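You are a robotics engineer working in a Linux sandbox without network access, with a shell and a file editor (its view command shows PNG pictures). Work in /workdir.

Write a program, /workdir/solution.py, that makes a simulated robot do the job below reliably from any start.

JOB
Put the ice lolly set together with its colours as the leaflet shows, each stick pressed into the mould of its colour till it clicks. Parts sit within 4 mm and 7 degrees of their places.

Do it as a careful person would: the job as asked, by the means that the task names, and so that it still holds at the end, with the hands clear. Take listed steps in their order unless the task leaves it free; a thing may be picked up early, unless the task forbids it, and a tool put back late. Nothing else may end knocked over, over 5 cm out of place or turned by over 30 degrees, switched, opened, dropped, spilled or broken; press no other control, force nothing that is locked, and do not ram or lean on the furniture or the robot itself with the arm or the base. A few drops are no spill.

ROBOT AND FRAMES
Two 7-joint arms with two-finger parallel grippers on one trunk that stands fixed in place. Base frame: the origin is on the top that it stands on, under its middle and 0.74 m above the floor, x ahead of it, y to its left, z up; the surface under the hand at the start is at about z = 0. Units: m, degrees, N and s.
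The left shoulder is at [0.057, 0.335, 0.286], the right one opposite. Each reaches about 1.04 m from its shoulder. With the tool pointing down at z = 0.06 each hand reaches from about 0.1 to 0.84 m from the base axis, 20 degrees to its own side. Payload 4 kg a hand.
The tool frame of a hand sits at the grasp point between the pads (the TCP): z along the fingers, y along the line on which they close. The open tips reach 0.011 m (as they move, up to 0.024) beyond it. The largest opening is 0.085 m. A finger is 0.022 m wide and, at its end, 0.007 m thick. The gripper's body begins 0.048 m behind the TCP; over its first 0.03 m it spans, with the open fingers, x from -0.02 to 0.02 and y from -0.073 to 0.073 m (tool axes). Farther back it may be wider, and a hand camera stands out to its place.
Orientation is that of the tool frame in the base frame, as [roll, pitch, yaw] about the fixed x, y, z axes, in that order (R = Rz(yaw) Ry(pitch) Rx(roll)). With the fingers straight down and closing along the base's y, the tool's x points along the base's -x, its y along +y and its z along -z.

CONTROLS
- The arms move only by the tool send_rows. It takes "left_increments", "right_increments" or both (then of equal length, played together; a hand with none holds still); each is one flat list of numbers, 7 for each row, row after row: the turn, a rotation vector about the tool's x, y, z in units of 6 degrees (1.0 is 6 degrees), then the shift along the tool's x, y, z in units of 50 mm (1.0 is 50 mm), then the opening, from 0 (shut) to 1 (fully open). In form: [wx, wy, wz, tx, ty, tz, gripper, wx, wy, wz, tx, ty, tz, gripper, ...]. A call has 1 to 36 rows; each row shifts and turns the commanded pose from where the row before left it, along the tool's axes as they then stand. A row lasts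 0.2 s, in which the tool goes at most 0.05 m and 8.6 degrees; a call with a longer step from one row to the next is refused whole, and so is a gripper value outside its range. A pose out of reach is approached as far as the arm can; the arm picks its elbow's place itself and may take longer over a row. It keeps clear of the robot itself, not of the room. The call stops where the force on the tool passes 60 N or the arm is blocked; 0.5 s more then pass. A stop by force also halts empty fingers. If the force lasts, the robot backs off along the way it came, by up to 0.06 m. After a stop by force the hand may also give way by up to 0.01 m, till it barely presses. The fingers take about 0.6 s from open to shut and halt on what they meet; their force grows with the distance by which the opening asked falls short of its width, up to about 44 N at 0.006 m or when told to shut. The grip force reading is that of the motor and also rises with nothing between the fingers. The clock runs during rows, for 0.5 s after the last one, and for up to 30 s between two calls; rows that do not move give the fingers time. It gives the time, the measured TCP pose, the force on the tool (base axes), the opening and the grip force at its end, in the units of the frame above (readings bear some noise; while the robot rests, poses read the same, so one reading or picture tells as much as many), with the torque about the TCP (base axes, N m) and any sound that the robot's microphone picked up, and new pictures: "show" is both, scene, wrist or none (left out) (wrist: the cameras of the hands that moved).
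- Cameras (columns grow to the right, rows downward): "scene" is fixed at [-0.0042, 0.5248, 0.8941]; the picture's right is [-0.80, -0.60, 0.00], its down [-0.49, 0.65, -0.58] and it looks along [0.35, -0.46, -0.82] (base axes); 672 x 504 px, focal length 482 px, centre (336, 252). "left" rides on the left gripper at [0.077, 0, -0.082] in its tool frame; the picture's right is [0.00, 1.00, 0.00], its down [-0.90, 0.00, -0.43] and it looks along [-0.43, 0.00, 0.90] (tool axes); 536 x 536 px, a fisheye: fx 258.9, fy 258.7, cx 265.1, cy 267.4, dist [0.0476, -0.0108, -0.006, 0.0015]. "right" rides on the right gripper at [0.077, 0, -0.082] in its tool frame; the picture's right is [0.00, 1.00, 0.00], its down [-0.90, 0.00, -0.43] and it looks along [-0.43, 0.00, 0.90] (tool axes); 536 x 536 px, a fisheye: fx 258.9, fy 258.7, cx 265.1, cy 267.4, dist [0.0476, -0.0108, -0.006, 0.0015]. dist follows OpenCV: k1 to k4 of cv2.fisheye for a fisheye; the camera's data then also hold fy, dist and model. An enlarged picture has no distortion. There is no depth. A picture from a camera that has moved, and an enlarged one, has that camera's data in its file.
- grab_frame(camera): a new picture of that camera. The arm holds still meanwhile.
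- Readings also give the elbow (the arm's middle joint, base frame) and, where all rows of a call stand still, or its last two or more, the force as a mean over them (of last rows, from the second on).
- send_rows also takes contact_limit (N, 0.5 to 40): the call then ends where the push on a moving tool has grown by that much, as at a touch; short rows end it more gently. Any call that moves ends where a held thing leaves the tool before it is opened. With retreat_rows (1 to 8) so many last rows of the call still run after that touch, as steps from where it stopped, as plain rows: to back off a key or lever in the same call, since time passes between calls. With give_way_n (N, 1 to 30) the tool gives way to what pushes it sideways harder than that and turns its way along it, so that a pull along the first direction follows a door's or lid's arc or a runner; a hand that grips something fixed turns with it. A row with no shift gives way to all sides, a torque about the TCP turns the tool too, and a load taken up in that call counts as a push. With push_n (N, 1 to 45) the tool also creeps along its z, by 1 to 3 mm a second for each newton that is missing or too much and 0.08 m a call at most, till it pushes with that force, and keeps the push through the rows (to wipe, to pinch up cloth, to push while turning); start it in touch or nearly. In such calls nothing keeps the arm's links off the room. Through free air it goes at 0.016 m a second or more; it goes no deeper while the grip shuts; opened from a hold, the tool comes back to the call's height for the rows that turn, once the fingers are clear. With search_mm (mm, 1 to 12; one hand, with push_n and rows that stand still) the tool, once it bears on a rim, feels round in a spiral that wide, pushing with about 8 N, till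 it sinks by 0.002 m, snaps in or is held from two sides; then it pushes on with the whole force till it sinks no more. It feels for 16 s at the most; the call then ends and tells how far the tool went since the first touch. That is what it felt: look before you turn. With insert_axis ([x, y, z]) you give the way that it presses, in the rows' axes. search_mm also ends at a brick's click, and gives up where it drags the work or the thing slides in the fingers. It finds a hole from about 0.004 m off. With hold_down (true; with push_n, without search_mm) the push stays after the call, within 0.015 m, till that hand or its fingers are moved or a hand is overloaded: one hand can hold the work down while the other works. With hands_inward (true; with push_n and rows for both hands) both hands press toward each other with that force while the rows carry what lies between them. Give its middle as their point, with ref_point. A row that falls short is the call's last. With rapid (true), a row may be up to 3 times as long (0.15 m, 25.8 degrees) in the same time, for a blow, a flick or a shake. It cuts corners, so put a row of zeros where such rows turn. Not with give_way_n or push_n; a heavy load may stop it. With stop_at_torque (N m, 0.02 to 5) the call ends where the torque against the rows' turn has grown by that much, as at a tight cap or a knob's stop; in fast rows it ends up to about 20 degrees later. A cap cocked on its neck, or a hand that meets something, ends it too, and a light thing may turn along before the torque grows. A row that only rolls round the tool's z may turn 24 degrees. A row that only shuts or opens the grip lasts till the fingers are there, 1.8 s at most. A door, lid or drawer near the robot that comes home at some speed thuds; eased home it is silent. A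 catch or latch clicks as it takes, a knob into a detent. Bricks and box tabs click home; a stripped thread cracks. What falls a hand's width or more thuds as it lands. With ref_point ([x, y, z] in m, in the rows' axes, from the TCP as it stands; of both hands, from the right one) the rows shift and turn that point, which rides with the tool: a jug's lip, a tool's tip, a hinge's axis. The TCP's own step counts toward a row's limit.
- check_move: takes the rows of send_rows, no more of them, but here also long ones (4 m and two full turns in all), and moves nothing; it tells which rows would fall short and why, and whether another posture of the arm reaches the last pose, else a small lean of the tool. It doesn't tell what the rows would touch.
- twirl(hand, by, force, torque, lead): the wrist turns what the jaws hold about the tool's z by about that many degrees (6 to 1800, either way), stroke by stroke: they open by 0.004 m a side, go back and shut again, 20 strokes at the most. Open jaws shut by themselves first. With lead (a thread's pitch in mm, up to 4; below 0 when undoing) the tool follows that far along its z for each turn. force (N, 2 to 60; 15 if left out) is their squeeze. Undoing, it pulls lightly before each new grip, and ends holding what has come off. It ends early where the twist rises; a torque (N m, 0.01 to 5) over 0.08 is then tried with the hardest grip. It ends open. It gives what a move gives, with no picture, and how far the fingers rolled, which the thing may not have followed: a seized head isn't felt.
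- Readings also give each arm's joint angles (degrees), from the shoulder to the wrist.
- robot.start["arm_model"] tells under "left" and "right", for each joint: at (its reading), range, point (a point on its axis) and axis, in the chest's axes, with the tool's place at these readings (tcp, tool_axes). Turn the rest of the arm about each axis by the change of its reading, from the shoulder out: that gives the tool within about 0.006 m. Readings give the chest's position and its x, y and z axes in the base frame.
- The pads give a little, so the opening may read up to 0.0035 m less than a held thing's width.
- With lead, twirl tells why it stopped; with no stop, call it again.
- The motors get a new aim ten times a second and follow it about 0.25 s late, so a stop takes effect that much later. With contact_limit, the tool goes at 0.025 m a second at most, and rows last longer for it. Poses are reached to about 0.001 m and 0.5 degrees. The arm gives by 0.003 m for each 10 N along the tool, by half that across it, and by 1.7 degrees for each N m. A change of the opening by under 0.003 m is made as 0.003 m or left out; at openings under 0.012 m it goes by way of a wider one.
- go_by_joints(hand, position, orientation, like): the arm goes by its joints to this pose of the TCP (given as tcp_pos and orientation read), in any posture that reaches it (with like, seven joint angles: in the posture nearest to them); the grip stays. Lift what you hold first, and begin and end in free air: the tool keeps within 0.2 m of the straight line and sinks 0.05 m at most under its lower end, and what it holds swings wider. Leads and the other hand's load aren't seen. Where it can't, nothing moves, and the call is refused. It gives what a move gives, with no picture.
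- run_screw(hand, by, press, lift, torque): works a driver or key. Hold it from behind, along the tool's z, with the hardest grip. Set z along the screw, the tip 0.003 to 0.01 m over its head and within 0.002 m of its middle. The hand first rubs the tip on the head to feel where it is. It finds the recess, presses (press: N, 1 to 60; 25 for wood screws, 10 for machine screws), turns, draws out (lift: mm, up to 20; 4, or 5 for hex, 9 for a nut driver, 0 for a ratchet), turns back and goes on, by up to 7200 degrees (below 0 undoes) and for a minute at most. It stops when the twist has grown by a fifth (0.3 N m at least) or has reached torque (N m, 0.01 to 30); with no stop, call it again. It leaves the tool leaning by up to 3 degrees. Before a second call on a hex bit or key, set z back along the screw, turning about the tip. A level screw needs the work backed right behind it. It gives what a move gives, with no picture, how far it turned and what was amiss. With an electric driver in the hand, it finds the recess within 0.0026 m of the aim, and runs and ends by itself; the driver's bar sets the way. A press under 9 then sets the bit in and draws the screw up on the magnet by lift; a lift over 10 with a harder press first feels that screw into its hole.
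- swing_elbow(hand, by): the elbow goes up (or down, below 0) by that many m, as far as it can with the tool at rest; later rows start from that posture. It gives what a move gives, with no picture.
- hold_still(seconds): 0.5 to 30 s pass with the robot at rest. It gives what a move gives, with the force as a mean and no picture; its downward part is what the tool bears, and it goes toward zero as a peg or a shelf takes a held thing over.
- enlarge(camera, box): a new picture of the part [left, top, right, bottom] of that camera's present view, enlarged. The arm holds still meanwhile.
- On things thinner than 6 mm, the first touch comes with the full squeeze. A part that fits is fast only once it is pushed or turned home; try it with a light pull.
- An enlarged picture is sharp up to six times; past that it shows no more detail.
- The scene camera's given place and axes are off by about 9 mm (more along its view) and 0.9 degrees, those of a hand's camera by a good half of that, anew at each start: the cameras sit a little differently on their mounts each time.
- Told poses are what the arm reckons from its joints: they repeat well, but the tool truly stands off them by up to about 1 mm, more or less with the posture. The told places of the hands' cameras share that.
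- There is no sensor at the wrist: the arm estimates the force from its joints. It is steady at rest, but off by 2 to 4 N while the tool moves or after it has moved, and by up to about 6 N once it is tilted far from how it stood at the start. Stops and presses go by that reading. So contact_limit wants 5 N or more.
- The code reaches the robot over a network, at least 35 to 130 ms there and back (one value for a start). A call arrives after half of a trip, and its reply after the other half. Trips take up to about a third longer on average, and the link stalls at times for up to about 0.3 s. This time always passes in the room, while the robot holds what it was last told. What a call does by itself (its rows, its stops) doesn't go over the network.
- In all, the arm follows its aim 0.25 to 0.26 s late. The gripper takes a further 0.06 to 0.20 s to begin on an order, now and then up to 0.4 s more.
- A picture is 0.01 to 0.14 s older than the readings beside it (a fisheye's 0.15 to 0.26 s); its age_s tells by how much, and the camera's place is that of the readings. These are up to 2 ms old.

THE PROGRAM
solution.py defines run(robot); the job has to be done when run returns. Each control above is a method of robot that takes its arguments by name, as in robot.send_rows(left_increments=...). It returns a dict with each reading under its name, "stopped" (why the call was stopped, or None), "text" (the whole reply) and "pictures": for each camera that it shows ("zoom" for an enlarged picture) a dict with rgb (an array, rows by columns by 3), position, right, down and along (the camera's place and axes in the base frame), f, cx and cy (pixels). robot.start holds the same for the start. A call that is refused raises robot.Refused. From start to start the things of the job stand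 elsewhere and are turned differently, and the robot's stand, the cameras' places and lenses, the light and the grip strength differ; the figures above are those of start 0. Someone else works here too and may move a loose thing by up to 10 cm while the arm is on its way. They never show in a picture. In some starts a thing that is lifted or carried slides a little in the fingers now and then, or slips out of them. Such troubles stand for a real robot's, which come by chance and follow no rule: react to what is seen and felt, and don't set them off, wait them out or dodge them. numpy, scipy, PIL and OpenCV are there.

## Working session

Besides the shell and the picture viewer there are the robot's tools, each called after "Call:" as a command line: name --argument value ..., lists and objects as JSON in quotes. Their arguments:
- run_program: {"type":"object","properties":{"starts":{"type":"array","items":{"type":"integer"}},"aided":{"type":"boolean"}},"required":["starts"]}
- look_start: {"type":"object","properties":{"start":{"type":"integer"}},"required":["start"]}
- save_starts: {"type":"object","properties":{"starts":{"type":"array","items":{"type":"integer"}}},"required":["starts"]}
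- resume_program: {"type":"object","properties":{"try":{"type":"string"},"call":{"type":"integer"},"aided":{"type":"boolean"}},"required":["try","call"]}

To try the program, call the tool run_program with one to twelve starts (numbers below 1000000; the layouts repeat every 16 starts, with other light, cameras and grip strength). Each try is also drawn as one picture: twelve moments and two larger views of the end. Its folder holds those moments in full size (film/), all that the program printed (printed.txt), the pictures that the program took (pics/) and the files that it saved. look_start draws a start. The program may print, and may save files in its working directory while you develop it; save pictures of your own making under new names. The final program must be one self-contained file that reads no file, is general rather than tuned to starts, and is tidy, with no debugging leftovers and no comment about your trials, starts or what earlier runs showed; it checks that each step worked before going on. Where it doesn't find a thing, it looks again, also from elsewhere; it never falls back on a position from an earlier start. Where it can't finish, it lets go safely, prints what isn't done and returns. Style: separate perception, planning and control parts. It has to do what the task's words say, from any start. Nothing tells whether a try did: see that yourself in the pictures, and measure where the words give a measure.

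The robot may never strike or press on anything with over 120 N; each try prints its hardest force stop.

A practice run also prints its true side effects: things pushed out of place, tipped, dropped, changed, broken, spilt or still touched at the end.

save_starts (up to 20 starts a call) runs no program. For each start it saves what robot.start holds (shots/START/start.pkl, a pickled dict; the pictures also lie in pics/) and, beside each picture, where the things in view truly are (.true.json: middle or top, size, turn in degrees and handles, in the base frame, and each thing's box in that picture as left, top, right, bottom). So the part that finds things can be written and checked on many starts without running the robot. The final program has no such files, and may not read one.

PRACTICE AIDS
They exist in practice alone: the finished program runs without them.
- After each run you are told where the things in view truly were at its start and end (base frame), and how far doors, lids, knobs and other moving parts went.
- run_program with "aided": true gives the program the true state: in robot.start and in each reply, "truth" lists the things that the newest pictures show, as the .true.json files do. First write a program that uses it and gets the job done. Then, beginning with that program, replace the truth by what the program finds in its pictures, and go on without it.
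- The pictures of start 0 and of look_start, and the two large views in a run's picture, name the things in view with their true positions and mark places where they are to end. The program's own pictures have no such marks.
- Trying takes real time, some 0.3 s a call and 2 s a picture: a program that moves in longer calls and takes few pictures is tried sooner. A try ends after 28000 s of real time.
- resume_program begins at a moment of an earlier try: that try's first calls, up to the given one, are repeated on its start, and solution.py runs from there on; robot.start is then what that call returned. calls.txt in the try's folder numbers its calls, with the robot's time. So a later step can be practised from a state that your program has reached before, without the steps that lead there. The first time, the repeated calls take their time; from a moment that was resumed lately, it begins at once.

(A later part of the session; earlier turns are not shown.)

```bash
cd /workdir; cat src/p4b_plan.py; cat src/p5_control.py
```

```text
# A tool pose with the posture that reaches it.
Stop = namedtuple('Stop', 'pose joints')
# A way to hold a part: the tool's pose in the part's frame, the part's width between the pads,
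# the opening with which the fingers come, and how much less it is liked.
Grip = namedtuple('Grip', 'pose width opening penalty')
# A hand at a part: `pose` is the part's, `stop` is where the hand waits before it goes in.
Visit = namedtuple('Visit', 'cost hand grip pose stop')
# A hand-over: the giver's stop, and the taker's visit to the part that is held there.
Handover = namedtuple('Handover', 'cost stop taking')
# How a part gets to a goal: `picking` and `handover` are None where they are not needed.
Transfer = namedtuple('Transfer', 'cost picking handover placing')

OTHER = {'left': 'right', 'right': 'left'}
SIDE = {'left': 1, 'right': -1}
BACK_OFF, PICK_LIFT, PLACE_LIFT = 0.07, 0.08, 0.12
RELEASE_SLACK, HANDOVER_SLACK = 0.008, 0.016
LINK_RADIUS = 0.052
# By how many degrees each joint strays from its straight way in the search for a way round.
STRAYING = (25, 20, 10, 20, 20, 20, 20)
SHARED_REACH = np.array([.38, 0, 0])


def pointing_down(position, yaw, lean=0.0):
    return moved(*position) @ turned('z', yaw) @ turned('y', -lean) @ POINTING_DOWN


def sweeping(width, opening):
    """The room that the hand takes while its fingers move between a width and an opening."""
    return gripper(opening).placed(moved(z=finger_reach(width) - finger_reach(opening)))


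def backing_off(grip):
    """The tool's poses in the part's frame as it leaves a grip."""
    return np.array([grip.pose @ moved(z=-back) for back in (0, BACK_OFF / 2, BACK_OFF)])


@functools.cache
def grips_of(kind):
    """All the ways to hold a part that leave the hand clear of it."""
    grips = []
    for pinch in kind.pinches:
        across = Z_AXIS if pinch.axis[2] == 0 else X_AXIS
        centred = framed(pinch.point, across, pinch.axis)
        for depth, slack, skew in itertools.product(pinch.depths, (.022, .011), pinch.skews):
            poses = np.array([centred @ turned('y', angle) @ turned('z', flip) @ turned('x', skew)
                              @ moved(z=depth - finger_reach(pinch.width))
                              for angle in range(0, 360, 15) for flip in (0, 180)])
            clear = gripper(pinch.width + .005 + abs(skew) * .0004).clearance(poses, kind.solid) > .001
            penalty = pinch.penalty + (slack < .02) + (depth < pinch.depths[0]) + abs(skew) / 4
            grips += [Grip(pose, pinch.width, pinch.width + slack, penalty) for pose in poses[clear]]
    return grips


class Planner:
    """Chooses hands, grips, viewpoints and paths among the things as they were last seen."""

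    def __init__(self, start, arms, things):
        self.arms, self.things = arms, things
        self.linkages = {hand: Linkage(start, hand) for hand in arms}
        self.parking = {hand: Stop(arm.pose, arm.joints) for hand, arm in arms.items()}
        self.chance = np.random.default_rng(0)

    def arm_boxes(self, hand, stop=None):
        """An arm at a stop, or as it stands."""
        arm, linkage = self.arms[hand], self.linkages[hand]
        tool, joints = stop or (arm.pose, arm.joints)
        elbow = linkage.forward(joints[None])[0][0]
        chain = [linkage.shoulder, elbow, *apply(tool, np.outer([-linkage.HAND, -.21], UP))]
        boxes = gripper(WIDEST if stop else arm.width).placed(tool)
        for first, last in zip(chain, chain[1:]):
            boxes += Boxes(framed((first + last) / 2, last - first, np.array([.1, 1, .01])),
                           [.047, .047, length(last - first) / 2 + .04])
        return boxes

    def obstacles(self, but=None):
        return STAND + boxes_of(thing for thing in self.things if thing is not but)

    def with_other_parked(self, hand, but=None):
        return self.obstacles(but) + self.arm_boxes(OTHER[hand], self.parking[OTHER[hand]])

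    def arm_gaps(self, hand, joints, obstacles):
        """The gap between the obstacles and the arm's links, for each posture."""
        linkage = self.linkages[hand]
        elbows, wrists, tools = linkage.forward(joints)
        flange = tools[:, :3, 3] - .2 * tools[:, :3, 2]
        points = ([linkage.shoulder + share * (elbows - linkage.shoulder) for share in (.45, .65, .85)]
                  + [elbows + share * (wrists - elbows) for share in (0, .25, .5, .75, 1)]
                  + [(wrists + flange) / 2, flange])
        points = np.stack(points, axis=1)
        return np.minimum(obstacles.distances(points).min((1, 2)), points[..., 2].min(1)) - LINK_RADIUS

    def rate(self, hand, strokes, body, obstacles, margin):
        """For strokes of tool poses: their cost, infinite where barred, and their first postures."""
        count, steps = strokes.shape[:2]
        joints, strain = self.linkages[hand].postures(strokes.reshape(-1, 4, 4))
        joints, strain = joints.reshape(count, steps, -1, 7), strain.reshape(count, steps, -1).max(1)
        strain[np.abs(joints - joints[:, :1])[..., [3, 4, 5, 6]].max((1, 3)) > 50] = np.inf
        strain += np.abs(joints[:, 0] - self.arms[hand].joints).max(-1) / 500
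        hand_gaps = np.zeros(count)
        reached = np.flatnonzero(np.isfinite(strain.min(1)))
        tools = strokes[reached].reshape(-1, 4, 4)
        hand_gaps[reached] = np.minimum(body.clearance(tools, obstacles),
                                        2 * body.lowest(tools)).reshape(-1, steps).min(1)
        strain[hand_gaps < margin] = np.inf
        costs, firsts = np.full(count, np.inf), np.zeros((count, 7))
        for swivel in np.argsort(strain, axis=1).T:
            open_ = np.flatnonzero(np.isinf(costs) & np.isfinite(strain[np.arange(count), swivel]))
            if not len(open_):
                break
            postures = joints[open_, :, swivel[open_]]
            gaps = self.arm_gaps(hand, postures.reshape(-1, 7), obstacles).reshape(-1, steps).min(1)
            crowding = 3 * np.exp(-hand_gaps[open_] / .005) + 2 * np.exp(-np.maximum(gaps, 0) / .02)
            costs[open_] = np.where(gaps > .012, strain[open_, swivel[open_]] + crowding, np.inf)
            firsts[open_] = postures[:, 0]
        return costs, firsts

    def best_stop(self, hand, poses, extra=0.0, obstacles=None):
        """The best of several free-standing tool poses, or None."""
        poses = np.array(poses)
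        costs, joints = self.rate(hand, poses[:, None], self.arms[hand].body(),
                                  obstacles or self.with_other_parked(hand), margin=.015)
        best = (costs + extra).argmin()
        return Stop(poses[best], joints[best]) if np.isfinite(costs[best]) else None

    def choose_parking(self, spread):
        """Folds each arm high up before its shoulder, turned outward by as much as there is room."""
        for hand, linkage in self.linkages.items():
            turns = SIDE[hand] * np.linspace(spread, 0, 4)
            poses = [moved(*linkage.shoulder[:2]) @ turned('z', turn) @ pointing_down((.3, 0, .4), 180)
                     for turn in turns]
            self.parking[hand] = (self.best_stop(hand, poses, np.arange(4) * .3, self.obstacles())
                                  or self.parking[hand])

    def viewpoint(self, hand, point, height, shunned=()):
        """A stop from which the hand's camera sees a point from about a height, away from some places."""
        poses, extra = [], []
        toward = unit((self.linkages[hand].shoulder - point) * [1, 1, 0])
        for yaw, rise, nearer, aside, lean in itertools.product(
                range(0, 360, 45), (0, .07, .14), (-.08, 0, .08, .16, .24), (-.08, 0, .08), (0, .5)):
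            eye = point * [1, 1, 0] + (height + rise) * UP + nearer * toward + aside * np.cross(UP, toward)
            pose = twist([*eye, *lean * np.cross(UP, toward)]) @ pointing_down((0, 0, 0), yaw) @ moved(*-CAMERA_PLACE)
            askance = angle_between(point - eye, pose[:3, :3] @ [-.2, 0, 1])
            if askance < 35 and all(length((eye - place)[:2]) > .09 for place in shunned):
                poses.append(pose)
                extra.append(12 * length(eye - point) + askance / 40 + lean)
        return self.best_stop(hand, poses, np.array(extra)) if poses else None

    def raised(self, hand, stop):
        """Stops above another, in much the same posture."""
        linkage = self.linkages[hand]
        toward = unit((linkage.shoulder - stop.pose[:3, 3]) * [1, 1, 0])
        poses = np.array([moved(*(rise * UP + nearer * toward)) @ stop.pose for rise, nearer
                          in itertools.product((0, .06, .12, .2, .28), (0, .09, -.09)) if rise or nearer])
        joints, strain = linkage.postures(poses)
        change = np.abs(joints - stop.joints).max(-1)
        costs = np.where(change < 100, strain + change / 30, np.inf)
        return [Stop(pose, postures[cost.argmin()])
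                for pose, postures, cost in zip(poses, joints, costs) if np.isfinite(cost.min())]

    def route(self, hand, goal):
        """Stops that lead the arm by its joints to a goal, over or round whatever is in the way.

        The quickest chain of stops is taken, and its legs are made dearer if they prove too tight.
        """
        arm, linkage = self.arms[hand], self.linkages[hand]
        body, ends = arm.body(), (Stop(arm.pose, arm.joints), goal)
        obstacles = self.obstacles(arm.load) + self.arm_boxes(OTHER[hand])

        def gaps(joints, tools):
            return np.minimum.reduce([body.clearance(tools, obstacles), body.lowest(tools),
                                      self.arm_gaps(hand, joints, obstacles)])

        end_gaps = [gaps(end.joints[None], end.pose[None])[0] for end in ends]

        def shortfall(first, last):
            shares = np.linspace(0, 1, 4 + int(np.abs(last.joints - first.joints).max() / 3))[:, None]
            joints = first.joints + shares * (last.joints - first.joints)
            tools = linkage.forward(joints)[2]
            tools[:, :3, 3] += (1 - shares) * (first.pose[:3, 3] - tools[0, :3, 3])
            wanted = np.min([gap - .003 + .15 * length(tools[:, :3, 3] - end.pose[:3, 3])
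                             for gap, end in zip(end_gaps, ends)], axis=0, initial=.025)
            return (wanted - gaps(joints, tools)).max(initial=0)

        strays = np.clip(np.linspace(arm.joints, goal.joints, 120) + self.chance.normal(0, STRAYING, (120, 7)),
                         *(linkage.limits + [15, -15]).T)
        tools = linkage.forward(strays)[2]
        clear = (gaps(strays, tools) > .028) & (body.lowest(tools) > .1)
        stops = [*ends, *self.raised(hand, ends[0]), *self.raised(hand, goal)]
        tolls = np.repeat([8, 30], [len(stops), clear.sum()])
        stops += map(Stop, tools[clear], strays[clear])
        postures = np.array([stop.joints for stop in stops])
        costs = np.abs(postures[:, None] - postures).max(-1) + tolls[:, None] + tolls
        shortfalls = {}
        while len(shortfalls) < 400:
            before, legs, here = dijkstra(costs, indices=1, return_predecessors=True)[1], [], 0
            while here != 1:
                legs.append((here, before[here]))
                here = before[here]
            leg = next((leg for leg in (legs[-1], *legs) if leg not in shortfalls), None)
            if leg is None:
                if max(map(shortfalls.get, legs)) > .012:
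                    break
                return [stop for first, last in legs for stop in self.straightened(hand, stops[first], stops[last])]
            shortfalls[leg] = shortfall(stops[leg[0]], stops[leg[1]])
            if shortfalls[leg] > 0:
                costs[[number for number in leg if number > 1]] += 8
                costs[leg[::-1]] += 100 + 1e5 * shortfalls[leg]
        raise Trouble(f'there is no clear way for the {hand} arm')

    def straightened(self, hand, first, last):
        """The end of a leg, after as many stops along it as keep each piece fairly straight."""
        joints = np.linspace(first.joints, last.joints, 9)
        tools = self.linkages[hand].forward(joints)[2]
        places = tools[:, :3, 3]
        if (length(places - np.linspace(places[0], places[-1], 9)).max() < .15
                and places[:, 2].min() > places[[0, -1], 2].min() - .035):
            return [last]
        middle = Stop(tools[4], joints[4])
        return self.straightened(hand, first, middle) + self.straightened(hand, middle, last)

    def visits(self, hand, thing, pose, grips, placing, margin=.002):
        """For each grip, the visit by which the hand picks the part at a pose or places it there."""
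        tools = pose @ np.array([grip.pose for grip in grips])
        lean = angle_between(tools[:, :3, 2], -UP)
        lift, steepest = (PLACE_LIFT, 47) if placing else (PICK_LIFT, 62)
        along = [tools @ moved(z=-back) for back in (BACK_OFF, BACK_OFF / 2, BACK_OFF / 5)]
        above = [moved(z=rise) @ tools for rise in (lift, lift / 3)]
        strokes = np.stack((above + along if placing else along + above) + [tools], axis=1)
        obstacles = self.with_other_parked(hand, but=thing)
        sizes = [(grip.width, grip.width + RELEASE_SLACK if placing else grip.opening) for grip in grips]
        visits = [None] * len(grips)
        for size in set(sizes):
            chosen = [n for n, other in enumerate(sizes) if other == size and lean[n] < steepest]
            if chosen:
                rated = self.rate(hand, strokes[chosen], sweeping(*size), obstacles, margin)
                for n, cost, joints in zip(chosen, *rated):
                    if np.isfinite(cost):
                        cost += (lean[n] / (20 if placing else 30)) ** 2 + grips[n].penalty / 2
                        visits[n] = Visit(cost, hand, grips[n], pose, Stop(strokes[n, 0], joints))
        return visits

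    def still_works(self, hand, thing, pose, grip, placing):
        """Whether a planned visit can go ahead, now that the part is better seen."""
        return self.visits(hand, thing, pose, [grip], placing, margin=0.0)[0] is not None

    def stop_beside(self, hand, stop, pose):
        """A stop to the side of another, from which the camera sees past the held rack."""
        return self.best_stop(hand, [moved(*(aside * pose[:3, 1] + rise * UP)) @ stop.pose
                                     for aside in (-.2, .2) for rise in (0, .04)])

    @staticmethod
    def hands_fit(held, taken, margin):
        """Whether one hand can come to its grip on a part, and the other then leave its own."""
        return (sweeping(taken.width, taken.opening).clearance(backing_off(taken), gripper(held.width).placed(held.pose)).min() > margin
                and sweeping(held.width, held.width + HANDOVER_SLACK).clearance(
                    backing_off(held), gripper(taken.width).placed(taken.pose)).min() > margin)

    def handover(self, thing, giver, held, taken):
        """Where a hand that holds a part by one grip can offer it for the other's grip, or None."""
        taker, first, second = OTHER[giver], held.pose[:3, 2], taken.pose[:3, 2]
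        if not 55 < angle_between(first, second) < 140 or not self.hands_fit(held, taken, .006):
            return None
        way_in, way_out = backing_off(taken)[::-1], backing_off(held)
        taking, giving = sweeping(taken.width, taken.opening), sweeping(held.width, held.width + HANDOVER_SLACK)
        between = framed((held.pose[:3, 3] + taken.pose[:3, 3]) / 2, first + second, first - second)
        level = framed((0, 0, 0), -UP, -SIDE[giver] * Y_AXIS) @ inverse(between)
        turns = np.array([turned('z', yaw) @ turned('x', tilt) @ level
                          for yaw in (-50, -25, 0, 25, 50) for tilt in (-15, 0, 15)])
        places = np.array([moved(*place) for place in itertools.product(
            (.26, .38, .5), (-.24, -.12, 0, .12, .24), (.13, .17, .22))])
        poses = (places[:, None] @ turns).reshape(-1, 4, 4)
        obstacles = self.obstacles(but=thing)
        load = thing.kind.solid.placed(inverse(held.pose))
        give, give_joints = self.rate(giver, poses[:, None] @ way_out[::2], giving + load, obstacles, .025)
        poses, give, give_joints = (array[np.isfinite(give)] for array in (poses, give, give_joints))
        if not len(poses):
            return None
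        take, take_joints = self.rate(taker, poses[:, None] @ way_in[::2], taking, obstacles, .025)
        beneath = obstacles.distances(poses[:, :3, 3] * [1, 1, 0]).min(1)
        costs = give + take + 8 * poses[:, 2, 3] + np.exp(-beneath / .05)
        for best in np.argsort(costs)[:min(10, np.isfinite(costs).sum())]:
            stop = Stop(poses[best] @ held.pose, give_joints[best])
            if self.arm_gaps(taker, take_joints[best][None], self.arm_boxes(giver, stop))[0] > .04:
                waiting = Stop(poses[best] @ way_in[0], take_joints[best])
                return Handover(costs[best] / 2 + 2, stop, Visit(0.0, taker, taken, poses[best], waiting))
        return None

    def transfer(self, thing, goals, shunned=()):
        """The best way to bring a part to one of the goal poses, or None."""
        holder = next((arm for arm in self.arms.values() if arm.load is thing), None)
        grips = grips_of(thing.kind) + ([holder.grip] if holder else [])
        placings = {hand: [min(filter(None, visits), key=lambda visit: visit.cost, default=None)
                           for visits in zip(*(self.visits(hand, thing, goal, grips, True) for goal in goals))]
                    for hand in self.arms}
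        if holder:
            sources = [(0.0, holder.hand, len(grips) - 1, None)]
        else:
            sources = [(visit.cost + 2 * sum(hand == bad.hand and difference(visit.grip.pose, bad.grip.pose)[1] < 20
                                             for bad in shunned), hand, number, visit)
                       for hand in self.arms
                       for number, visit in enumerate(self.visits(hand, thing, thing.pose, grips, False)) if visit]
        plans = [Transfer(cost + placings[hand][number].cost, picking, None, placings[hand][number])
                 for cost, hand, number, picking in sources if placings[hand][number]]
        best = min(plans, key=lambda plan: plan.cost, default=None)
        pairs = sorted(((source[0] + placing.cost, source, placing) for source in sources
                        for placing in placings[OTHER[source[1]]] if placing), key=lambda pair: pair[0])
        found = 0
        for cost, (_, hand, number, picking), placing in pairs[:1500]:
            if found == 4 or best and best.cost < cost + 3:
                break
            handover = self.handover(thing, hand, grips[number], placing.grip)
            found += handover is not None
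            if handover and (best is None or cost + handover.cost < best.cost):
                best = Transfer(cost + handover.cost, picking, handover, placing)
        return best

    def clutter(self, table, but):
        """All that is known to stand on the table, and whatever else was seen there."""
        points = table.points[~table.bare]
        return self.obstacles(but) + Boxes([moved(*point) for point in points], np.full((len(points), 3), .01))

    @staticmethod
    def free_spots(table):
        return table.points[table.bare & (length(table.points - SHARED_REACH) < .42)][::3]

    def free_places(self, thing, table):
        """Poses in which a part could be laid aside on bare table, best in reach of both hands."""
        rest, spots = thing.kind.rests[0], self.free_spots(table)
        outline_box = bounding([apply(rest, thing.kind.points)])
        poses = np.array([moved(*spot) @ turned('z', yaw) for spot in spots for yaw in range(0, 360, 45)])
        room = outline_box.clearance(poses, self.clutter(table, thing), .05)
        merit = room - .1 * length(poses[:, :3, 3] - SHARED_REACH) - .03 * length(poses[:, :3, 3] - thing.core)
        places = []
        for best in np.argsort(-merit):
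            if room[best] > .015 and all(distance > .08 or angle > 50 for distance, angle in
                                         (difference(poses[best], place) for place in places)):
                places.append(poses[best])
                if len(places) == 14:
                    break
        return [place @ rest @ twin for place in places for twin in (np.eye(4), HALF_TURN)]

    def shedding_stop(self, hand, table):
        """A stop over bare table from which the held part, lowered, has least far to tip."""
        arm, poses, extra = self.arms[hand], [], []
        body, core = arm.body(), apply(inverse(arm.grip.pose), arm.load.kind.core)
        spots = self.free_spots(table)
        room = np.minimum(self.clutter(table, arm.load).distances(spots + .02 * UP).min(1), .12)
        merit = room - .1 * length(spots - SHARED_REACH)
        for yaw, lean in itertools.product(range(0, 360, 45), (0, -30, 30, -55, 55)):
            pose = pointing_down((0, 0, 0), yaw, lean)
            pose = moved(*-apply(pose, core)[:2], -body.lowest(pose[None])[0]) @ pose
            steady = arm.load.kind.at_rest(pose @ inverse(arm.grip.pose)) is not None
            for best in np.argsort(-merit)[:36:3]:
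                poses.append(moved(*spots[best]) @ pose)
                extra.append((0 if steady else 60 * apply(pose, core)[2]) + abs(lean) / 60 - 40 * merit[best])
        strokes = np.array([moved(z=rise) for rise in (.1, .05, .01)]) @ np.array(poses)[:, None]
        costs, joints = self.rate(hand, strokes, body, self.with_other_parked(hand, but=arm.load), .008)
        best = (costs + extra).argmin()
        if np.isinf(costs[best]):
            raise Trouble(f'there is no room to set the {arm.load.name} down')
        return Stop(strokes[best, 0], joints[best])


# ======================================================================================
# Control
# ======================================================================================

TOUCH, BUMP = 6.0, 14.0


class Arm:
    """One arm with its gripper and camera. `readings` is shared by both arms."""

    def __init__(self, robot, hand, readings):
        self.robot, self.hand, self.readings = robot, hand, readings
        self.mount = Slack(.006, .6)
        self.asked_opening = 1.0
        self.load, self.grip = None, None
        self.heard_click = False

    @property
    def pose(self):
        pose = moved(*self.readings[f'{self.hand}_tcp_pos'])
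        pose[:3, :3] = Rotation.from_euler(
            'xyz', self.readings[f'{self.hand}_orientation'], degrees=True).as_matrix()
        return pose

    @property
    def joints(self):
        return np.array(self.readings[f'{self.hand}_joint angles'])

    @property
    def width(self):
        return min(max(self.readings[f'{self.hand}_gripper_width'], 0.0), WIDEST)

    def body(self):
        """The hand with what it holds, in the tool frame."""
        load = self.load.kind.solid.placed(inverse(self.grip.pose)) if self.load else Boxes()
        return gripper(self.width) + load

    def grips(self, width):
        """Whether the shut fingers stand as far apart as a thing of that width holds them."""
        return max(.0015, width - .006) < self.width < width + .006

    def _note(self, reply):
        self.readings.update({key: value for key, value in reply.items() if key != 'pictures'})
        self.heard_click |= 'snap' in reply['text'] or 'click' in reply['text']
        if self.load:
            self.load.pose = self.pose @ inverse(self.grip.pose)
            if self.width < max(.0015, self.grip.width - .008):
                dropped, self.load, self.grip = self.load, None, None
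                dropped.lost = True
                raise Dropped(f'the {dropped.name} slipped out of the {self.hand} hand')
        return reply

    def _send(self, steps, **options):
        rows = [float(number) for step in steps for number in (*step, self.asked_opening)]
        return self._note(self.robot.send_rows(**{f'{self.hand}_increments': rows}, **options))

    def travel(self, stop, linkage):
        """Goes by the joints to a stop; if that is refused, follows the same way in straight steps."""
        orientation = Rotation.from_matrix(stop.pose[:3, :3]).as_euler('xyz', degrees=True)
        try:
            self._note(self.robot.go_by_joints(hand=self.hand, position=stop.pose[:3, 3].tolist(),
                                               orientation=orientation.tolist(), like=stop.joints.tolist()))
        except self.robot.Refused:
            count = 2 + int(np.abs(stop.joints - self.joints).max() / 15)
            for pose in [*linkage.forward(np.linspace(self.joints, stop.joints, count))[2][1:-1], stop.pose]:
                self.settle(pose, .002)
        if difference(self.pose, stop.pose)[0] > .02:
            raise Trouble(f'the {self.hand} arm was stopped on its way')

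    def glide(self, target, stride=0.02, **options):
        """Goes straight to a pose, by a stride and a turn to match in each row."""
        way = inverse(self.pose) @ target
        turn = rotation_vector(way)
        count = min(36, math.ceil(max(length(way[:3, 3]) / stride, math.degrees(length(turn)) / min(5, 1000 * stride), 1)))
        steps = [(*np.degrees(turn / count) / 6,
                  *Rotation.from_rotvec(-turn * row / count).apply(way[:3, 3]) / count / .05)
                 for row in range(count)]
        return self._send(steps, **options)

    def settle(self, target, tolerance=0.0003):
        """Glides warily to a pose, and again until the readings agree with it."""
        for _ in range(4):
            distance, angle = difference(self.pose, target)
            if distance < tolerance and angle < 1000 * tolerance or self.feel(target, BUMP, .005)['stopped']:
                break
        if difference(self.pose, target)[0] > .004:
            raise Trouble(f'the {self.hand} arm does not get where it should')

    def feel(self, target, force=TOUCH, stride=.004):
        """Glides slowly to a pose, but only till the hand meets a force."""
        return self.glide(target, stride, contact_limit=force)

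    def rise(self, height):
        self.glide(moved(z=height) @ self.pose, .012)

    def open(self, width):
        self.load, self.grip = None, None
        self.asked_opening = min(width / WIDEST, 1.0)
        self._send([np.zeros(6)])

    def shut(self):
        self.asked_opening = 0.0
        self._send([np.zeros(6)] * 2)

    def hold(self, thing, pose):
        """Notes that the fingers hold a thing, which now has that pose."""
        self.load, thing.pose = thing, pose
        self.grip = Grip(inverse(pose) @ self.pose, self.width, self.width, 0)

    def picture(self):
        return self.robot.grab_frame(camera=self.hand)['pictures'][self.hand]

    def enlargement(self, square):
        return self.robot.enlarge(camera=self.hand, box=square)['pictures']['zoom']


class Body:
    """Both arms, each moved along planned ways."""

    def __init__(self, robot, things):
        readings = dict(robot.start)
        self.arms = {hand: Arm(robot, hand, readings) for hand in SIDE}
        self.planner = Planner(robot.start, self.arms, things)

    def go(self, arm, stop):
        if difference(arm.pose, stop.pose)[0] > .002 or np.abs(arm.joints - stop.joints).max() > 10:
            for waypoint in self.planner.route(arm.hand, stop):
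                arm.travel(waypoint, self.planner.linkages[arm.hand])

    def park(self, arm):
        self.go(arm, self.planner.parking[arm.hand])

    def go_alone(self, arm, stop):
        self.park(self.arms[OTHER[arm.hand]])
        self.go(arm, stop)

    def view(self, arm, picture=None):
        blockers = sum(map(self.planner.arm_boxes, self.arms), STAND)
        return View(picture or arm.picture(), arm.mount, blockers)

    def close_views(self, arm, thing):
        """A wide view, and an enlarged one of a thing in it unless that is large enough."""
        wide = self.view(arm)
        square = wide.square_round(apply(thing.pose, thing.kind.points))
        if square[2] - square[0] > 300:
            return [wide]
        wide.enlarged_for = thing
        return [wide, View(arm.enlargement(square), arm.mount, wide.blockers, wide.gains)]
```

```bash
cd /workdir; sed -n 1,213p src/p3_perception.py
```

```text
# ======================================================================================
# Perception
# ======================================================================================

COLOURS = ('red', 'orange', 'yellow', 'green', 'blue', 'purple')
LABELS = ('table', 'dull', 'dark', 'grey', 'white', 'wood') + COLOURS
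DARK = LABELS.index('dark')
TABLE_RGB = np.array([85.0, 115.0, 108.0])
# For each label: its hues and its least strength, once the picture is balanced on the table top.
HUES = {'dull': (150, 230, .04), 'table': (150, 230, .07), 'wood': (38, 85, .09), 'red': (-15, 38, .15),
        'orange': (38, 63, .30), 'yellow': (68, 115, .19), 'green': (115, 166, .16),
        'blue': (222, 280, .15), 'purple': (280, 345, .10)}
# What else a surface of each colour may look like, in shade or in glare.
LOOKALIKES = {'white': {'grey': .5}, 'grey': {'white': .1, 'dull': .4}, 'wood': {'orange': .6, 'yellow': .3},
              'red': {'orange': .1}, 'orange': {'red': .3, 'wood': .2, 'yellow': .1},
              'yellow': {'orange': .2, 'wood': .3},
              'paper': {'white': 1.0, 'grey': .5, **dict.fromkeys(COLOURS, .3)}}
OTHER_THING = -0.4
FISHEYE_FOCUS = 260.0
TABLE_MIDDLE, TABLE_RADIUS = np.array([.4, 0, 0]), 0.8
# The heights on which a part may have come to rest: table, draining hole, board, rack, block or moulds.
IN_BLOCK_LEVEL = 0.006
ANY_LEVELS = (0.0, IN_BLOCK_LEVEL, .016, .03, .056, .08)


def balance(image):
    """The gains for red, green and blue that give the table top its usual colour."""
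    hue, saturation, value = cv2.split(cv2.cvtColor(image / 255, cv2.COLOR_RGB2HSV))
    table = (hue > 130) & (hue < 205) & (saturation > .12) & (saturation < .55) & (value > .15)
    return np.float32(TABLE_RGB / np.median(image[table], axis=0) if table.sum() > 2000 else (1, 1, 1))


def chroma(image):
    """The brightness of each pixel, how red it is against green, and how yellow against blue."""
    red, green, blue = cv2.split(image)
    total = red + green + blue + 15
    return total, (red - green) / total, ((red + green) / 2 - blue) / total


def labelled(image):
    """The label of each pixel of a balanced picture."""
    total, a, b = chroma(image)
    hue, strength = np.degrees(np.arctan2(b, a)), np.hypot(a, b)
    labels = np.where(total > 480, LABELS.index('white'), LABELS.index('grey')).astype(np.uint8)
    for name, (first, last, least) in HUES.items():
        labels[((hue - first) % 360 < last - first) & (strength > least)] = LABELS.index(name)
    labels[(total < 75) | (total < 130) & (labels <= LABELS.index('grey'))] = DARK
    return labels


def likeness(colour):
    """How much each label speaks for a colour, from -1 to 1."""
    known = {'table': -1.0, 'dull': -1.0, 'dark': 0.0, **LOOKALIKES.get(colour, {}), colour: 1.0}
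    return np.array([known.get(label, OTHER_THING) for label in LABELS], np.float32)


class Slack:
    """How far a camera truly is from its told place, in its own axes."""

    def __init__(self, metres, degrees):
        self.spread = np.repeat([metres, math.radians(degrees)], 3)
        self.shift = np.zeros(6)


class View:
    """One picture, with its camera and with the robot's own parts that may be in the way."""

    def __init__(self, picture, mount, blockers, gains=None):
        self.told = framed(picture['position'], picture['along'], np.array(picture['down']))
        self.focus = np.array([picture['f'], picture.get('fy', picture['f'])])
        self.centre = np.array([picture['cx'], picture['cy']]) - 0.5
        self.distortion = picture.get('dist')
        self.mount, self.sway, self.blockers = mount, Slack(.001, .15), blockers
        self.image = cv2.GaussianBlur(picture['rgb'].astype(np.float32), (0, 0), 0.7)
        self.gains = balance(self.image) if gains is None else gains
        self.labels = labelled(self.image * self.gains)
        self.grain = math.sqrt(max(self.focus[0] / FISHEYE_FOCUS, 1.0))
        self.enlarged_for = None

    @property
    def pose(self):
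        return self.told @ twist(self.mount.shift + self.sway.shift)

    def pixels(self, points):
        local = apply(inverse(self.pose), points)
        off_axis = np.maximum(length(local[..., :2]), 1e-9)
        angle = np.minimum(np.arctan2(off_axis, local[..., 2]), 1.5)
        if self.distortion is None:
            radius = np.tan(angle)
        else:
            radius = angle * np.polyval([*self.distortion[::-1], 1.0], angle ** 2)
        return local[..., :2] * (radius / off_axis)[..., None] * self.focus + self.centre

    def framing(self, pixels, border=0):
        return ((pixels > border) & (pixels < np.array(self.labels.shape[::-1]) - 1 - border)).all(-1)

    def square_round(self, points):
        """The left, top, right and bottom of a square of the picture that shows the points."""
        pixels, size = self.pixels(points), len(self.labels)
        half = np.clip(np.ptp(pixels, axis=0).max() / 2 + 12, 55, size / 2)
        middle = np.clip((pixels.min(0) + pixels.max(0)) / 2, half, size - half)
        return [int(side) for side in (*middle - half, *middle + half)]

    def labels_at(self, points):
        pixels = self.pixels(points)
        inside = self.framing(pixels)
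        columns, rows = np.rint(pixels * inside[:, None]).astype(int).T
        return np.where(inside, self.labels[rows, columns], DARK)

    def hidden(self, points, others):
        """Which points lie behind or in the other boxes, or behind or close by the robot."""
        boxes = self.blockers + others
        eye = self.pose[:3, 3]
        start = boxes.local(eye)
        ends = boxes.local(points)
        rays = ends - start + 1e-12
        middle, half = -start / rays, boxes.halves / np.abs(rays)
        enter, leave = (middle - half).max(-1), (middle + half).min(-1)
        short = 1 - .006 / length(points - eye)[:, None]
        behind = (enter > 0) & (enter < leave) & (enter < short)
        margins = np.where(np.arange(len(boxes.halves)) < len(self.blockers.halves), .0015, -.0015)
        return (behind | ((np.abs(ends) - boxes.halves).max(-1) < margins)).any(1)


def evidence(views, colour, points):
    """How much the views agree that there is that colour at the points, from -1 to 1."""
    votes, weights = 0.0, 1e-9
    for view in views:
        labels = view.labels_at(points)
        weight = np.where(labels == DARK, .15, 1.0) / length(points - view.pose[:3, 3]) ** 2
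        votes, weights = votes + weight * likeness(colour)[labels], weights + weight
    return votes / weights


@functools.cache
def probes(kind, rest):
    """Points in a resting part and points beside it, relative to its core."""
    pose = kind.rests[rest]
    solid, random = kind.solid.placed(pose), np.random.default_rng(0)
    faces = solid.halves.prod(1) / solid.halves.min(1)
    chosen = random.choice(len(faces), 300, p=faces / faces.sum())
    local = random.uniform(-1, 1, (300, 3)) * np.maximum(solid.halves[chosen] - .002, 0)
    inner = np.einsum('nij,nj->ni', solid.poses[chosen, :3, :3], local) + solid.poses[chosen, :3, 3]
    ways = np.column_stack([unit(random.normal(size=(3000, 2))), np.zeros(3000)])
    outer = np.tile(inner, (10, 1)) + ways * random.uniform(1, 5, (3000, 1)) * kind.cell
    plumb = outer[:, None] * [1, 1, 0] + np.linspace(0, inner[:, 2].max(), 30)[:, None] * UP
    gaps = solid.distances(plumb).min((1, 2))
    outer = outer[(gaps > kind.cell) & (gaps < 3 * kind.cell)]
    core = apply(pose, kind.core)
    return inner[:90] - core, outer[:90] - core


class Volume:
    """Evidence for a colour on a grid of cells, worked out only where it is asked for."""

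    def __init__(self, views, colour, cell, centre, radius, taken):
        self.views, self.colour, self.cell, self.taken = views, colour, cell, taken
        self.half = int(radius / cell) + 2
        self.shape = (2 * self.half + 1, 2 * self.half + 1, int(min(80 * cell, .45) / cell))
        self.strides = np.array([self.shape[1] * self.shape[2], self.shape[2], 1])
        self.corner = np.array([centre[0] - self.half * cell, centre[1] - self.half * cell, -cell])
        self.values = np.full(math.prod(self.shape), np.nan, np.float32)

    def steps(self, offsets):
        return np.rint(offsets / self.cell).astype(int) @ self.strides

    def points(self, cells):
        return self.corner + np.stack(np.unravel_index(cells, self.shape), axis=-1) * self.cell

    def __getitem__(self, cells):
        new = np.unique(cells[np.isnan(self.values[cells])])
        if len(new):
            points = self.points(new)
            values = evidence(self.views, self.colour, points)
            likely = np.flatnonzero(values > 0)
            for chunk in np.array_split(likely, len(likely) // 5000 + 1):
                gaps = self.taken.distances(points[chunk]).min(1, initial=1.0)
                values[chunk[gaps < .8 * self.cell]] = OTHER_THING
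            self.values[new] = values
        return self.values[cells]


def guesses(views, thing, centre, radius, taken, levels=(0.0,)):
    """Resting poses within a radius at which the thing's colour fills its shape, best first."""
    kind = thing.kind
    volume = Volume(views, thing.colour, kind.cell, centre, radius + kind.radius + 6 * kind.cell, taken)
    span = np.arange(-radius, radius, kind.cell)
    floor = np.stack(np.meshgrid(span + centre[0], span + centre[1], [0.0]), axis=-1).reshape(-1, 3)
    floor = floor[length(floor[:, :2] - centre[:2]) < radius]
    found = []
    for (number, rest), level in itertools.product(enumerate(kind.rests), levels):
        core = apply(rest, kind.core)
        anchors = volume.steps(floor + (core[2] + level) * UP - volume.corner)
        anchors = anchors[volume[anchors] > .15]
        beside = volume[anchors[:, None] + volume.steps(ring(1, 1, .5, 0) * 2 * kind.radius)].mean(1)
        chosen = np.argsort(beside - volume[anchors])[:1500]
        anchors, beside = anchors[chosen], beside[chosen]
        if not len(anchors):
            continue
        period = 180 if kind is not LEAFLET and abs(rest[2, 2]) > .99 else 360
        yaws = np.arange(0, period, min(12.0, math.degrees(1.2 * kind.cell / kind.radius)))
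        inside, around = (volume[anchors[:, None] + np.array(
            [volume.steps(apply(turned('z', yaw), points)) for yaw in yaws])[:, None]].mean(-1)
            for points in probes(kind, number))
        scores, places = inside - .7 * around - .5 * beside, volume.points(anchors)
        for _ in range(3):
            at_yaw, at_place = np.unravel_index(scores.argmax(), scores.shape)
            pose = moved(*places[at_place, :2], level) @ turned('z', yaws[at_yaw]) @ moved(*-core[:2]) @ rest
            found.append((scores[at_yaw, at_place] - .2 * (number > 0 and kind is not STICK), pose))
            scores[np.ix_(np.abs(wrapped((yaws - yaws[at_yaw]) * 360 / period)) < 35 * 360 / period,
                          length(places - places[at_place]) < kind.radius)] = -2
```

```bash
cd /workdir; cat src/p2_models.py; cat dev/lib.py; cat dev/why.py
```

```text
# ======================================================================================
# Models of the parts and of the robot
# ======================================================================================

# Where a part can be pinched: the middle of the pads, the line on which they close, the width
# there, how far the finger tips may pass that middle, how much less it is liked, and by which
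# angles the pads may stand askew.
Pinch = namedtuple('Pinch', 'point axis width depths penalty skews', defaults=[(0,)])
X_AXIS, Y_AXIS, Z_AXIS = np.eye(3)


def ring(size_x, size_y, radius, z, x=0.0, y=0.0):
    """The outline of a level rounded rectangle, anticlockwise."""
    angles = np.radians(np.add.outer([0, 90, 180, 270], [0, 30, 60, 90]))
    sides = np.array([[1, 1], [-1, 1], [-1, -1], [1, -1]])
    centres = sides * [size_x / 2 - radius, size_y / 2 - radius] + [x, y]
    flat = centres[:, None] + radius * np.stack([np.cos(angles), np.sin(angles)], axis=-1)
    return np.column_stack([flat.reshape(-1, 2), np.full(16, z)])


def slab(size_x, size_y, radius, bottom, top, x=0.0, y=0.0):
    return np.vstack([ring(size_x, size_y, radius, z, x, y) for z in (bottom, top)])


def bevelled(size_x, size_y, radius, bottom, top, x=0.0, bevel=.0005):
    """A slab with its upper and lower edges taken off."""
    return np.vstack([slab(size_x, size_y, radius, bottom + bevel, top - bevel, x),
                      slab(size_x - 2 * bevel, size_y - 2 * bevel, radius - bevel, bottom, top, x)])


def bounding(hulls):
    return sum((box(*np.column_stack([hull.min(0), hull.max(0)])) for hull in hulls), Boxes())


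def grating(size_x, size_y, top, hole_x, hole_y, radius, pitch_x, pitch_y):
    """The boxes of a plate with two rows of three holes, and the rims of those holes."""
    xs, ys = (-pitch_x, 0, pitch_x), (-pitch_y, pitch_y)

    def bars(size, hole, middles):
        return np.reshape([-size / 2, *np.add.outer(middles, (-hole / 2, hole / 2)).ravel(), size / 2], (-1, 2))

    boxes = ([box(bar, (-size_y / 2, size_y / 2), (0, top)) for bar in bars(size_x, hole_x, xs)]
             + [box((-size_x / 2, size_x / 2), bar, (0, top)) for bar in bars(size_y, hole_y, ys)])
    return sum(boxes, Boxes()), [ring(hole_x, hole_y, radius, top, x, y) for x in xs for y in ys]


class Kind:
    """The shape of a part: convex hulls, the rims of its openings, and how it can lie."""

    def __init__(self, name, hulls, core, cell, *, boxes=None, rims=(), rim_depth=0.0, creases=(),
                 lips=(), rests=(np.eye(4),), pinches=(), backing=Boxes()):
        self.name, self.hulls, self.rims, self.pinches = name, hulls, rims, pinches
        self.core, self.cell, self.rim_depth, self.creases = np.array(core), cell, rim_depth, creases
        self.lips = lips
        self.solid = boxes or bounding(hulls)
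        self.boxes = self.solid + backing
        self.points = np.vstack(hulls)
        self.radius = length(self.points - self.core).max()
        self.rests = [moved(z=-apply(rest, self.points)[:, 2].min()) @ rest for rest in rests]

    def at_rest(self, pose):
        """The way of lying on the table that a pose is close to, or None."""
        for rest in (rest @ twin for rest in self.rests for twin in (np.eye(4), HALF_TURN)):
            lying = turned('z', heading(pose @ inverse(rest))) @ rest
            offset = apply(pose, self.core) - apply(lying, self.core)
            if angle_between(pose[2, :3], rest[2, :3]) < 7 and abs(offset[2]) < .0045:
                return moved(*offset[:2]) @ lying
        return None


END_X, PEG_Y, FLOOR_Z, END_HEIGHT, RACK_Z = 0.112, 0.03, 0.005, 0.045, 0.0507
MOULD_X, MOULD_Y, MOULD_HEIGHT = 0.066, 0.033, 0.08

BASE_HALF = (box((-.131, .131), (.061, .064), (0, .01)) + box((.128, .131), (-.064, .064), (0, .01))
             + box((END_X - .0116, END_X + .0116), (-.0486, .0486), (0, .015)))
BASE = Kind(
    'base', [slab(.262, .128, .007, 0, .010)]
    + [bevelled(.0232, .0972, .001, FLOOR_Z, .015, x) for x in (-END_X, END_X)], (0, 0, .005), .008,
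    boxes=box((-.131, .131), (-.064, .064), (0, FLOOR_Z)) + BASE_HALF + BASE_HALF.placed(HALF_TURN),
    rims=[ring(.0172, .0912, .0003, .015, x) for x in (-END_X, END_X)])

END = Kind(
    'end', [bevelled(.016, .09, .001, 0, END_HEIGHT)]
    + [np.vstack([slab(.008, .008, .004, END_HEIGHT, .053, 0, y),
                  ring(.0055, .0055, .00275, .056, 0, y)]) for y in (-PEG_Y, PEG_Y)],
    (0, 0, .03), .004, rests=[np.eye(4), turned('y', 90), turned('x', 90)],
    creases=[ring(.0155, .0895, .001, END_HEIGHT - .0003)],
    pinches=[Pinch((0, 0, .033), X_AXIS, .016, [.011], 0)]
    + [Pinch((0, y, .033), X_AXIS, .016, [.011], 1.5) for y in (-.03, .03)]
    + [Pinch((0, y, .0225), Z_AXIS, END_HEIGHT, [.005], 1) for y in (-.011, .011)])

RACK_PLATE, RACK_WINDOWS = grating(.246, .112, .005, .045, .025, .006, MOULD_X, MOULD_Y)
RACK = Kind(
    'rack', [slab(.246, .112, .006, 0, .005), slab(.07, .012, .002, .005, .0265)], (0, 0, .004), .006,
    boxes=RACK_PLATE + box((-.035, .035), (-.006, .006), (0, .027)), rims=RACK_WINDOWS, rim_depth=.005,
    pinches=[Pinch((0, 0, .018), Y_AXIS, .012, [.010], 0)])

MOULD = Kind(
    'mould', [np.vstack([ring(.028, .008, .001, 0), ring(.0352, .0152, .0045, .0015),
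                         ring(.0385, .0185, .006, .005), ring(.046, .026, .007, MOULD_HEIGHT)])],
    (0, 0, .06), .004, rims=[ring(.042, .022, .005, MOULD_HEIGHT)], lips=[ring(.044, .024, .006, MOULD_HEIGHT)],
    creases=[ring(.0457, .0257, .007, MOULD_HEIGHT - .0002)],
    boxes=box((-.023, .023), (-.013, .013), (.04, .08)) + box((-.021, .021), (-.011, .011), (0, .04)),
    rests=[np.eye(4), turned('x', 87), turned('y', 87), turned('x', 180)],
    pinches=[Pinch((0, 0, .069), Y_AXIS, .0255, [.008], 0),
             Pinch((0, 0, .069), X_AXIS, .0455, [.008], .5),
             Pinch((0, 0, .018), Y_AXIS, .021, [.008], 1),
             Pinch((0, 0, .018), X_AXIS, .041, [.007], 1)])

STICK = Kind(
    'stick', [np.vstack([slab(.026, .012, .0037, .004, .0335), ring(.022, .008, .002, .036)]),
              slab(.05, .03, .007, 0, .004), slab(.039, .019, .006, -.005, .001),
              slab(.011, .004, .001, -.056, 0)], (0, 0, .012), .004,
    rests=[turned('x', 106), turned('x', 77), turned('y', 110), turned('y', 71), np.eye(4),
           turned('x', 180)],
    pinches=[Pinch((0, 0, .020), Y_AXIS, .012, [.012], 0),
             Pinch((0, 0, .022), X_AXIS, .026, [.010], 2),
             Pinch((0, 0, -.036), X_AXIS, .011, [.009, .005], 0, (0, -14, 14, -24, 24)),
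             Pinch((0, 0, -.048), X_AXIS, .011, [.009, .005], 1, (0, -14, 14, -24, 24)),
             Pinch((0, 0, -.036), Y_AXIS, .004, [.009, .005], 1),
             Pinch((0, 0, -.003), X_AXIS, .05, [.008], 3)]
    + [Pinch((x, 0, -.0005), Z_AXIS, .009, [.007, .003], 4, (0, -14, 14)) for x in (-.027, .027)])

BLOCK_BODY, BLOCK_HOLES = grating(.212, .108, .062, .04, .02, .003, .072, .029)
BLOCK = Kind('draining block', [slab(.212, .108, .004, 0, .062)], (0, 0, .05), .008,
             boxes=BLOCK_BODY, rims=BLOCK_HOLES)

# The leaflet's frame: at the middle of its lower edge, x to the reader's right, y away from them.
# It is a tent card with its back to the wall.
LEAFLET_WIDTH, LEAFLET_LENGTH, LEAFLET_LEAN = 0.42, 0.30, turned('x', -29.5)
LEAFLET_FACE = box((-LEAFLET_WIDTH / 2, LEAFLET_WIDTH / 2), (0, .002), (0, LEAFLET_LENGTH))
LEAFLET = Kind(
    'leaflet', LEAFLET_FACE.placed(LEAFLET_LEAN).corners(), apply(LEAFLET_LEAN, (0, 0, .04)), .016,
    boxes=LEAFLET_FACE.placed(LEAFLET_LEAN),
    backing=box((-.2, .2), (0, .07), (0, LEAFLET_LENGTH)).placed(LEAFLET_LEAN)
    + box((-.2, .2), (.08, .17), (0, .14)) + box((-2, 2), (.21, 1), (0, 2)))
# The middles of the six colour patches in its picture from above: back row first, from the left.
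KEY_PATCHES = apply(LEAFLET_LEAN, [(x, 0, up) for up in (.0635, .028) for x in (.066, .1015, .137)])

# The arms' columns and the mast between them.
STAND = (box((.01, .11), (.28, .38), (0, .33)) + box((.01, .11), (-.38, -.28), (0, .33))
         + sum((box((-x, x), (-y, y), (0, .07)) for x, y in ((.05, .026), (.04, .04), (.026, .05))), Boxes())
         + box((-.12, .072), (-.028, .028), (.06, .097))
         + box((-.022, .022), (-.022, .022), (0, 1.2)).placed(moved(0, 0, .09) @ turned('y', -13)))
CAMERA_PLACE = np.array([0.077, 0.0, -0.082])
WIDEST = 0.085


def finger_reach(width):
    """How far the finger tips stand beyond the TCP at an opening."""
    return math.sqrt(.05715 ** 2 - (width / 2 - .0049) ** 2) - .0329


def gripper(width):
    """The hand with its cameras, in the tool frame."""
    tip, half = finger_reach(width), width / 2
    finger = (box((-.011, .011), (half, half + .007), (tip - .038, tip))
              + box((-.011, .011), (half + .005, half + .013), (tip - .038, tip - .006))
              + box((-.016, .016), (half, half + .033), (tip - .058, tip - .038))
              + box((-.019, .019), (.01, .062 + .14 * width), (-.1, tip - .056)))
    return (finger + finger.placed(HALF_TURN) + box((-.02, .02), (-.042, .042), (-.1, -.048))
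            + box((-.043, .043), (-.043, .043), (-.17, -.1))
            + box((.04, .1), (-.016, .016), (-.118, -.08))
            + box((-.056, -.03), (-.02, .02), (-.12, -.083))
            + box((0, .082), (-.046, .046), (-.168, -.14)))


class Thing:
    """A thing in the room. Its pose is None until it is found; its seat is relative to the base."""

    def __init__(self, kind, colour, name=None):
        self.kind, self.colour, self.name = kind, colour, name or f'{colour} {kind.name}'
        self.pose, self.lost = None, True
        self.seat, self.seated, self.has_been_seated = np.eye(4), False, False

    @property
    def core(self):
        return apply(self.pose, self.kind.core)

    def boxes(self):
        return Boxes() if self.pose is None else self.kind.boxes.placed(self.pose)


def boxes_of(things):
    return sum((thing.boxes() for thing in things), Boxes())


class Trouble(Exception):
    """A step that did not work out."""


class Misfit(Trouble):
    """A part did not go into its seat as it was held."""


class Dropped(Trouble):
    """A part fell, and may have upset others."""


class Missing(Trouble):
    """A search for a thing was in vain."""
import glob,pickle,json,sys,time
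sys.path.insert(0,'/workdir/dev')
from mont import mont
for f in sorted(glob.glob('/workdir/src/p*.py')): exec(compile(open(f).read(),f,'exec'))
def tool(r,h):
    T=moved(*r[h+'_tcp_pos']);T[:3,:3]=Rotation.from_euler('xyz',r[h+'_orientation'],degrees=True).as_matrix();return T
PAL=np.array([[60,110,105],[0,200,200],[0,0,0],[128,128,128],[255,255,255],[190,150,100],[255,0,0],[255,130,0],[255,255,0],[0,220,0],[0,60,255],[170,0,220]],np.uint8)
def draw(view,fits,scale=1,crop=None):
    im=cv2.resize(np.clip(view.image,0,255).astype(np.uint8),None,fx=scale,fy=scale,interpolation=cv2.INTER_CUBIC)
    for f in fits:
        p,w,_=outline(view,f.thing.kind,f.pose,3)
        if not len(p): continue
        hid=view.hidden(p,f.others)
        for q,h in zip(view.pixels(p),hid):
            if view.framing(q): cv2.circle(im,tuple(int(z) for z in ((q+.5)*scale-.5)*16),10+2*scale,(0,255,255) if h else (255,0,255),-1,cv2.LINE_AA,4)
    return im
KINDS={'base':BASE,'end':END,'rack':RACK,'mould':MOULD,'stick':STICK}
CENTRE={'base':.0075,'end':.028,'rack':.0135,'mould':.04,'stick':-.010}
def true_pose(t):
    k=t['name'].split()[-1]
    return moved(*t['centre'])@turned('z',t['yaw'])@turned('x',t['tilt'])@moved(z=-CENTRE[k])
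def truths(s):
    out={}
    for c in ('scene','left','right'):
        for t in json.load(open(f'/workdir/shots/{s%16}/pics/000_{c}.true.json'))['things']: out[(t['name'],tuple(t['centre']))]=t
    return list(out.values())
def survey(s):
    S=pickle.load(open(glob.glob(f'/workdir/runs/0[01][09]_start{s}/survey.pkl')[0],'rb'))
    start=pickle.load(open(f'/workdir/shots/{s}/start.pkl','rb'))
    R=dict(start);arms={h:Arm(None,h,R) for h in ('left','right')};P=Planner(start,arms,[]);V=[]
    for d in S:
        R.update(d['R']);h=d['hand']
        v=View(d['pic'],arms[h].mount,STAND+gripper(arms[h].width).placed(arms[h].pose)+P.arm_boxes(OTHER[h]));v.tag=d['tag'];v.hand=h;v.pic=d['pic'];V.append(v)
    return V,arms,P
def true_things(s):
    out=[]
    for t in truths(s):
        w=t['name'].split();k=KINDS[w[-1]];th=Thing(k,{'base':'white','rack':'white','end':'grey'}.get(w[-1],w[0]));th.pose=true_pose(t);th.truth=t;out.append(th)
    return out
def err(a,b,kind):
    c=moved(z=CENTRE[kind.name])
    return min((difference(a@c,b@r@c) for r in (np.eye(4),HALF_TURN)),key=lambda d:d[1])

def load_views(run,most=10**6):
    out=[None];f=open(f'/workdir/runs/{run}/views.pkl','rb');mounts={}
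    while len(out)<=most:
        try:d=pickle.load(f)
        except EOFError:break
        v=View.__new__(View);v.told,v.focus,v.centre,v.distortion=d['told'],d['focus'],d['centre'],d['distortion']
        v.mount=mounts.setdefault(d['hand'],Slack(.006,.6));v.mount.shift=d['mount'];v.sway=Slack(.001,.15);v.blockers=Boxes(*d['blockers'])
        v.image=cv2.imdecode(d['image'],1).astype(np.float32);v.gains=d.get('gains',None)
        if v.gains is None:v.gains=balance(v.image)
        v.labels=labelled(v.image*v.gains);v.grain=math.sqrt(max(v.focus[0]/FISHEYE_FOCUS,1.0));v.d=d;v.enlarged_for=None;v.no=len(out);v.hand=d['hand'];v.tool=d['tool'];out.append(v)
    return out
def scene_at(v):
    sc=Scene()
    for t in sc.things:t.pose,t.seated=v.d['things'][t.name];t.lost=t.pose is None
    sc.named={t.name:t for t in sc.things}
    return sc
def ps(p): return '(%.1f %.1f %.1f|%.1f %.1f %.1f)' % (*(p[:3, 3] * 1e3), *Rotation.from_matrix(p[:3, :3]).as_euler('xyz', degrees=True))
U=np.array([1e3,1e3,1e3,57.3,57.3,57.3]);U7=np.append(U,1)
np.set_printoptions(precision=1,suppress=True,linewidth=200)
def recal(V,n0=13):
    sc=scene_at(V[n0]);S=V[1:13]
    for k in range(2):
        fits=[Fit(t,levelled(t.pose),S,sc.others(t)) for t in sc.landmarks[-3:]]
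        adjust(fits,(6,4,3,2,2),[*{v.mount for v in S},*(v.sway for v in S)])
        for f in fits:f.thing.pose=f.pose
def planner_at(v,lay):
    start=pickle.load(open(f'/workdir/shots/{lay%16}/start.pkl','rb'));S=scene_at(v);R=dict(start);arms={h:Arm(None,h,R) for h in SIDE};P=Planner(start,arms,S.things)
    def put(h,pose,j): R[h+'_tcp_pos']=pose[:3,3];R[h+'_orientation']=Rotation.from_matrix(pose[:3,:3]).as_euler('xyz',degrees=True);R[h+'_joint angles']=j
    ld=v.d['load'] and S.named[v.d['load']]
    if ld: keep,ld.pose=ld.pose,None
    P.choose_parking(60);P.put=put
    for h,j in v.d['joints'].items(): put(h,v.tool if h==v.hand else P.linkages[h].forward(j[None])[2][0],j)
    R[v.hand+'_gripper_width']=v.d['width']
    if ld: arms[v.hand].hold(ld,keep)
    return S,P
# why.py RUN LAYOUT name viewno : what bars the picking of a part
import sys;sys.path.insert(0,'/workdir/dev')
from t16 import *
run,lay,name,n=sys.argv[1],int(sys.argv[2]),sys.argv[3],int(sys.argv[4])
V=load_views(run,n+30)
while n<len(V)-1 and V[n].d['things'][name][0] is None:n+=1
S,P=planner_at(V[n],lay);th=S.named[name];print('view',n,ps(th.pose))
print('near',[(t.name,round(th.boxes().clearance(np.eye(4)[None],t.boxes(),.06)[0]*1e3)) for t in S.things if t is not th and t.pose is not None and th.boxes().clearance(np.eye(4)[None],t.boxes(),.06)[0]<.06])
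G=grips_of(th.kind)
for h in SIDE:
    v=[x for x in P.visits(h,th,th.pose,G,False) if x];print(h,len(v),[(round(x.cost,1),pinch(th,x.grip),round(lean(x))) for x in sorted(v,key=lambda x:x.cost)[:4]])
```

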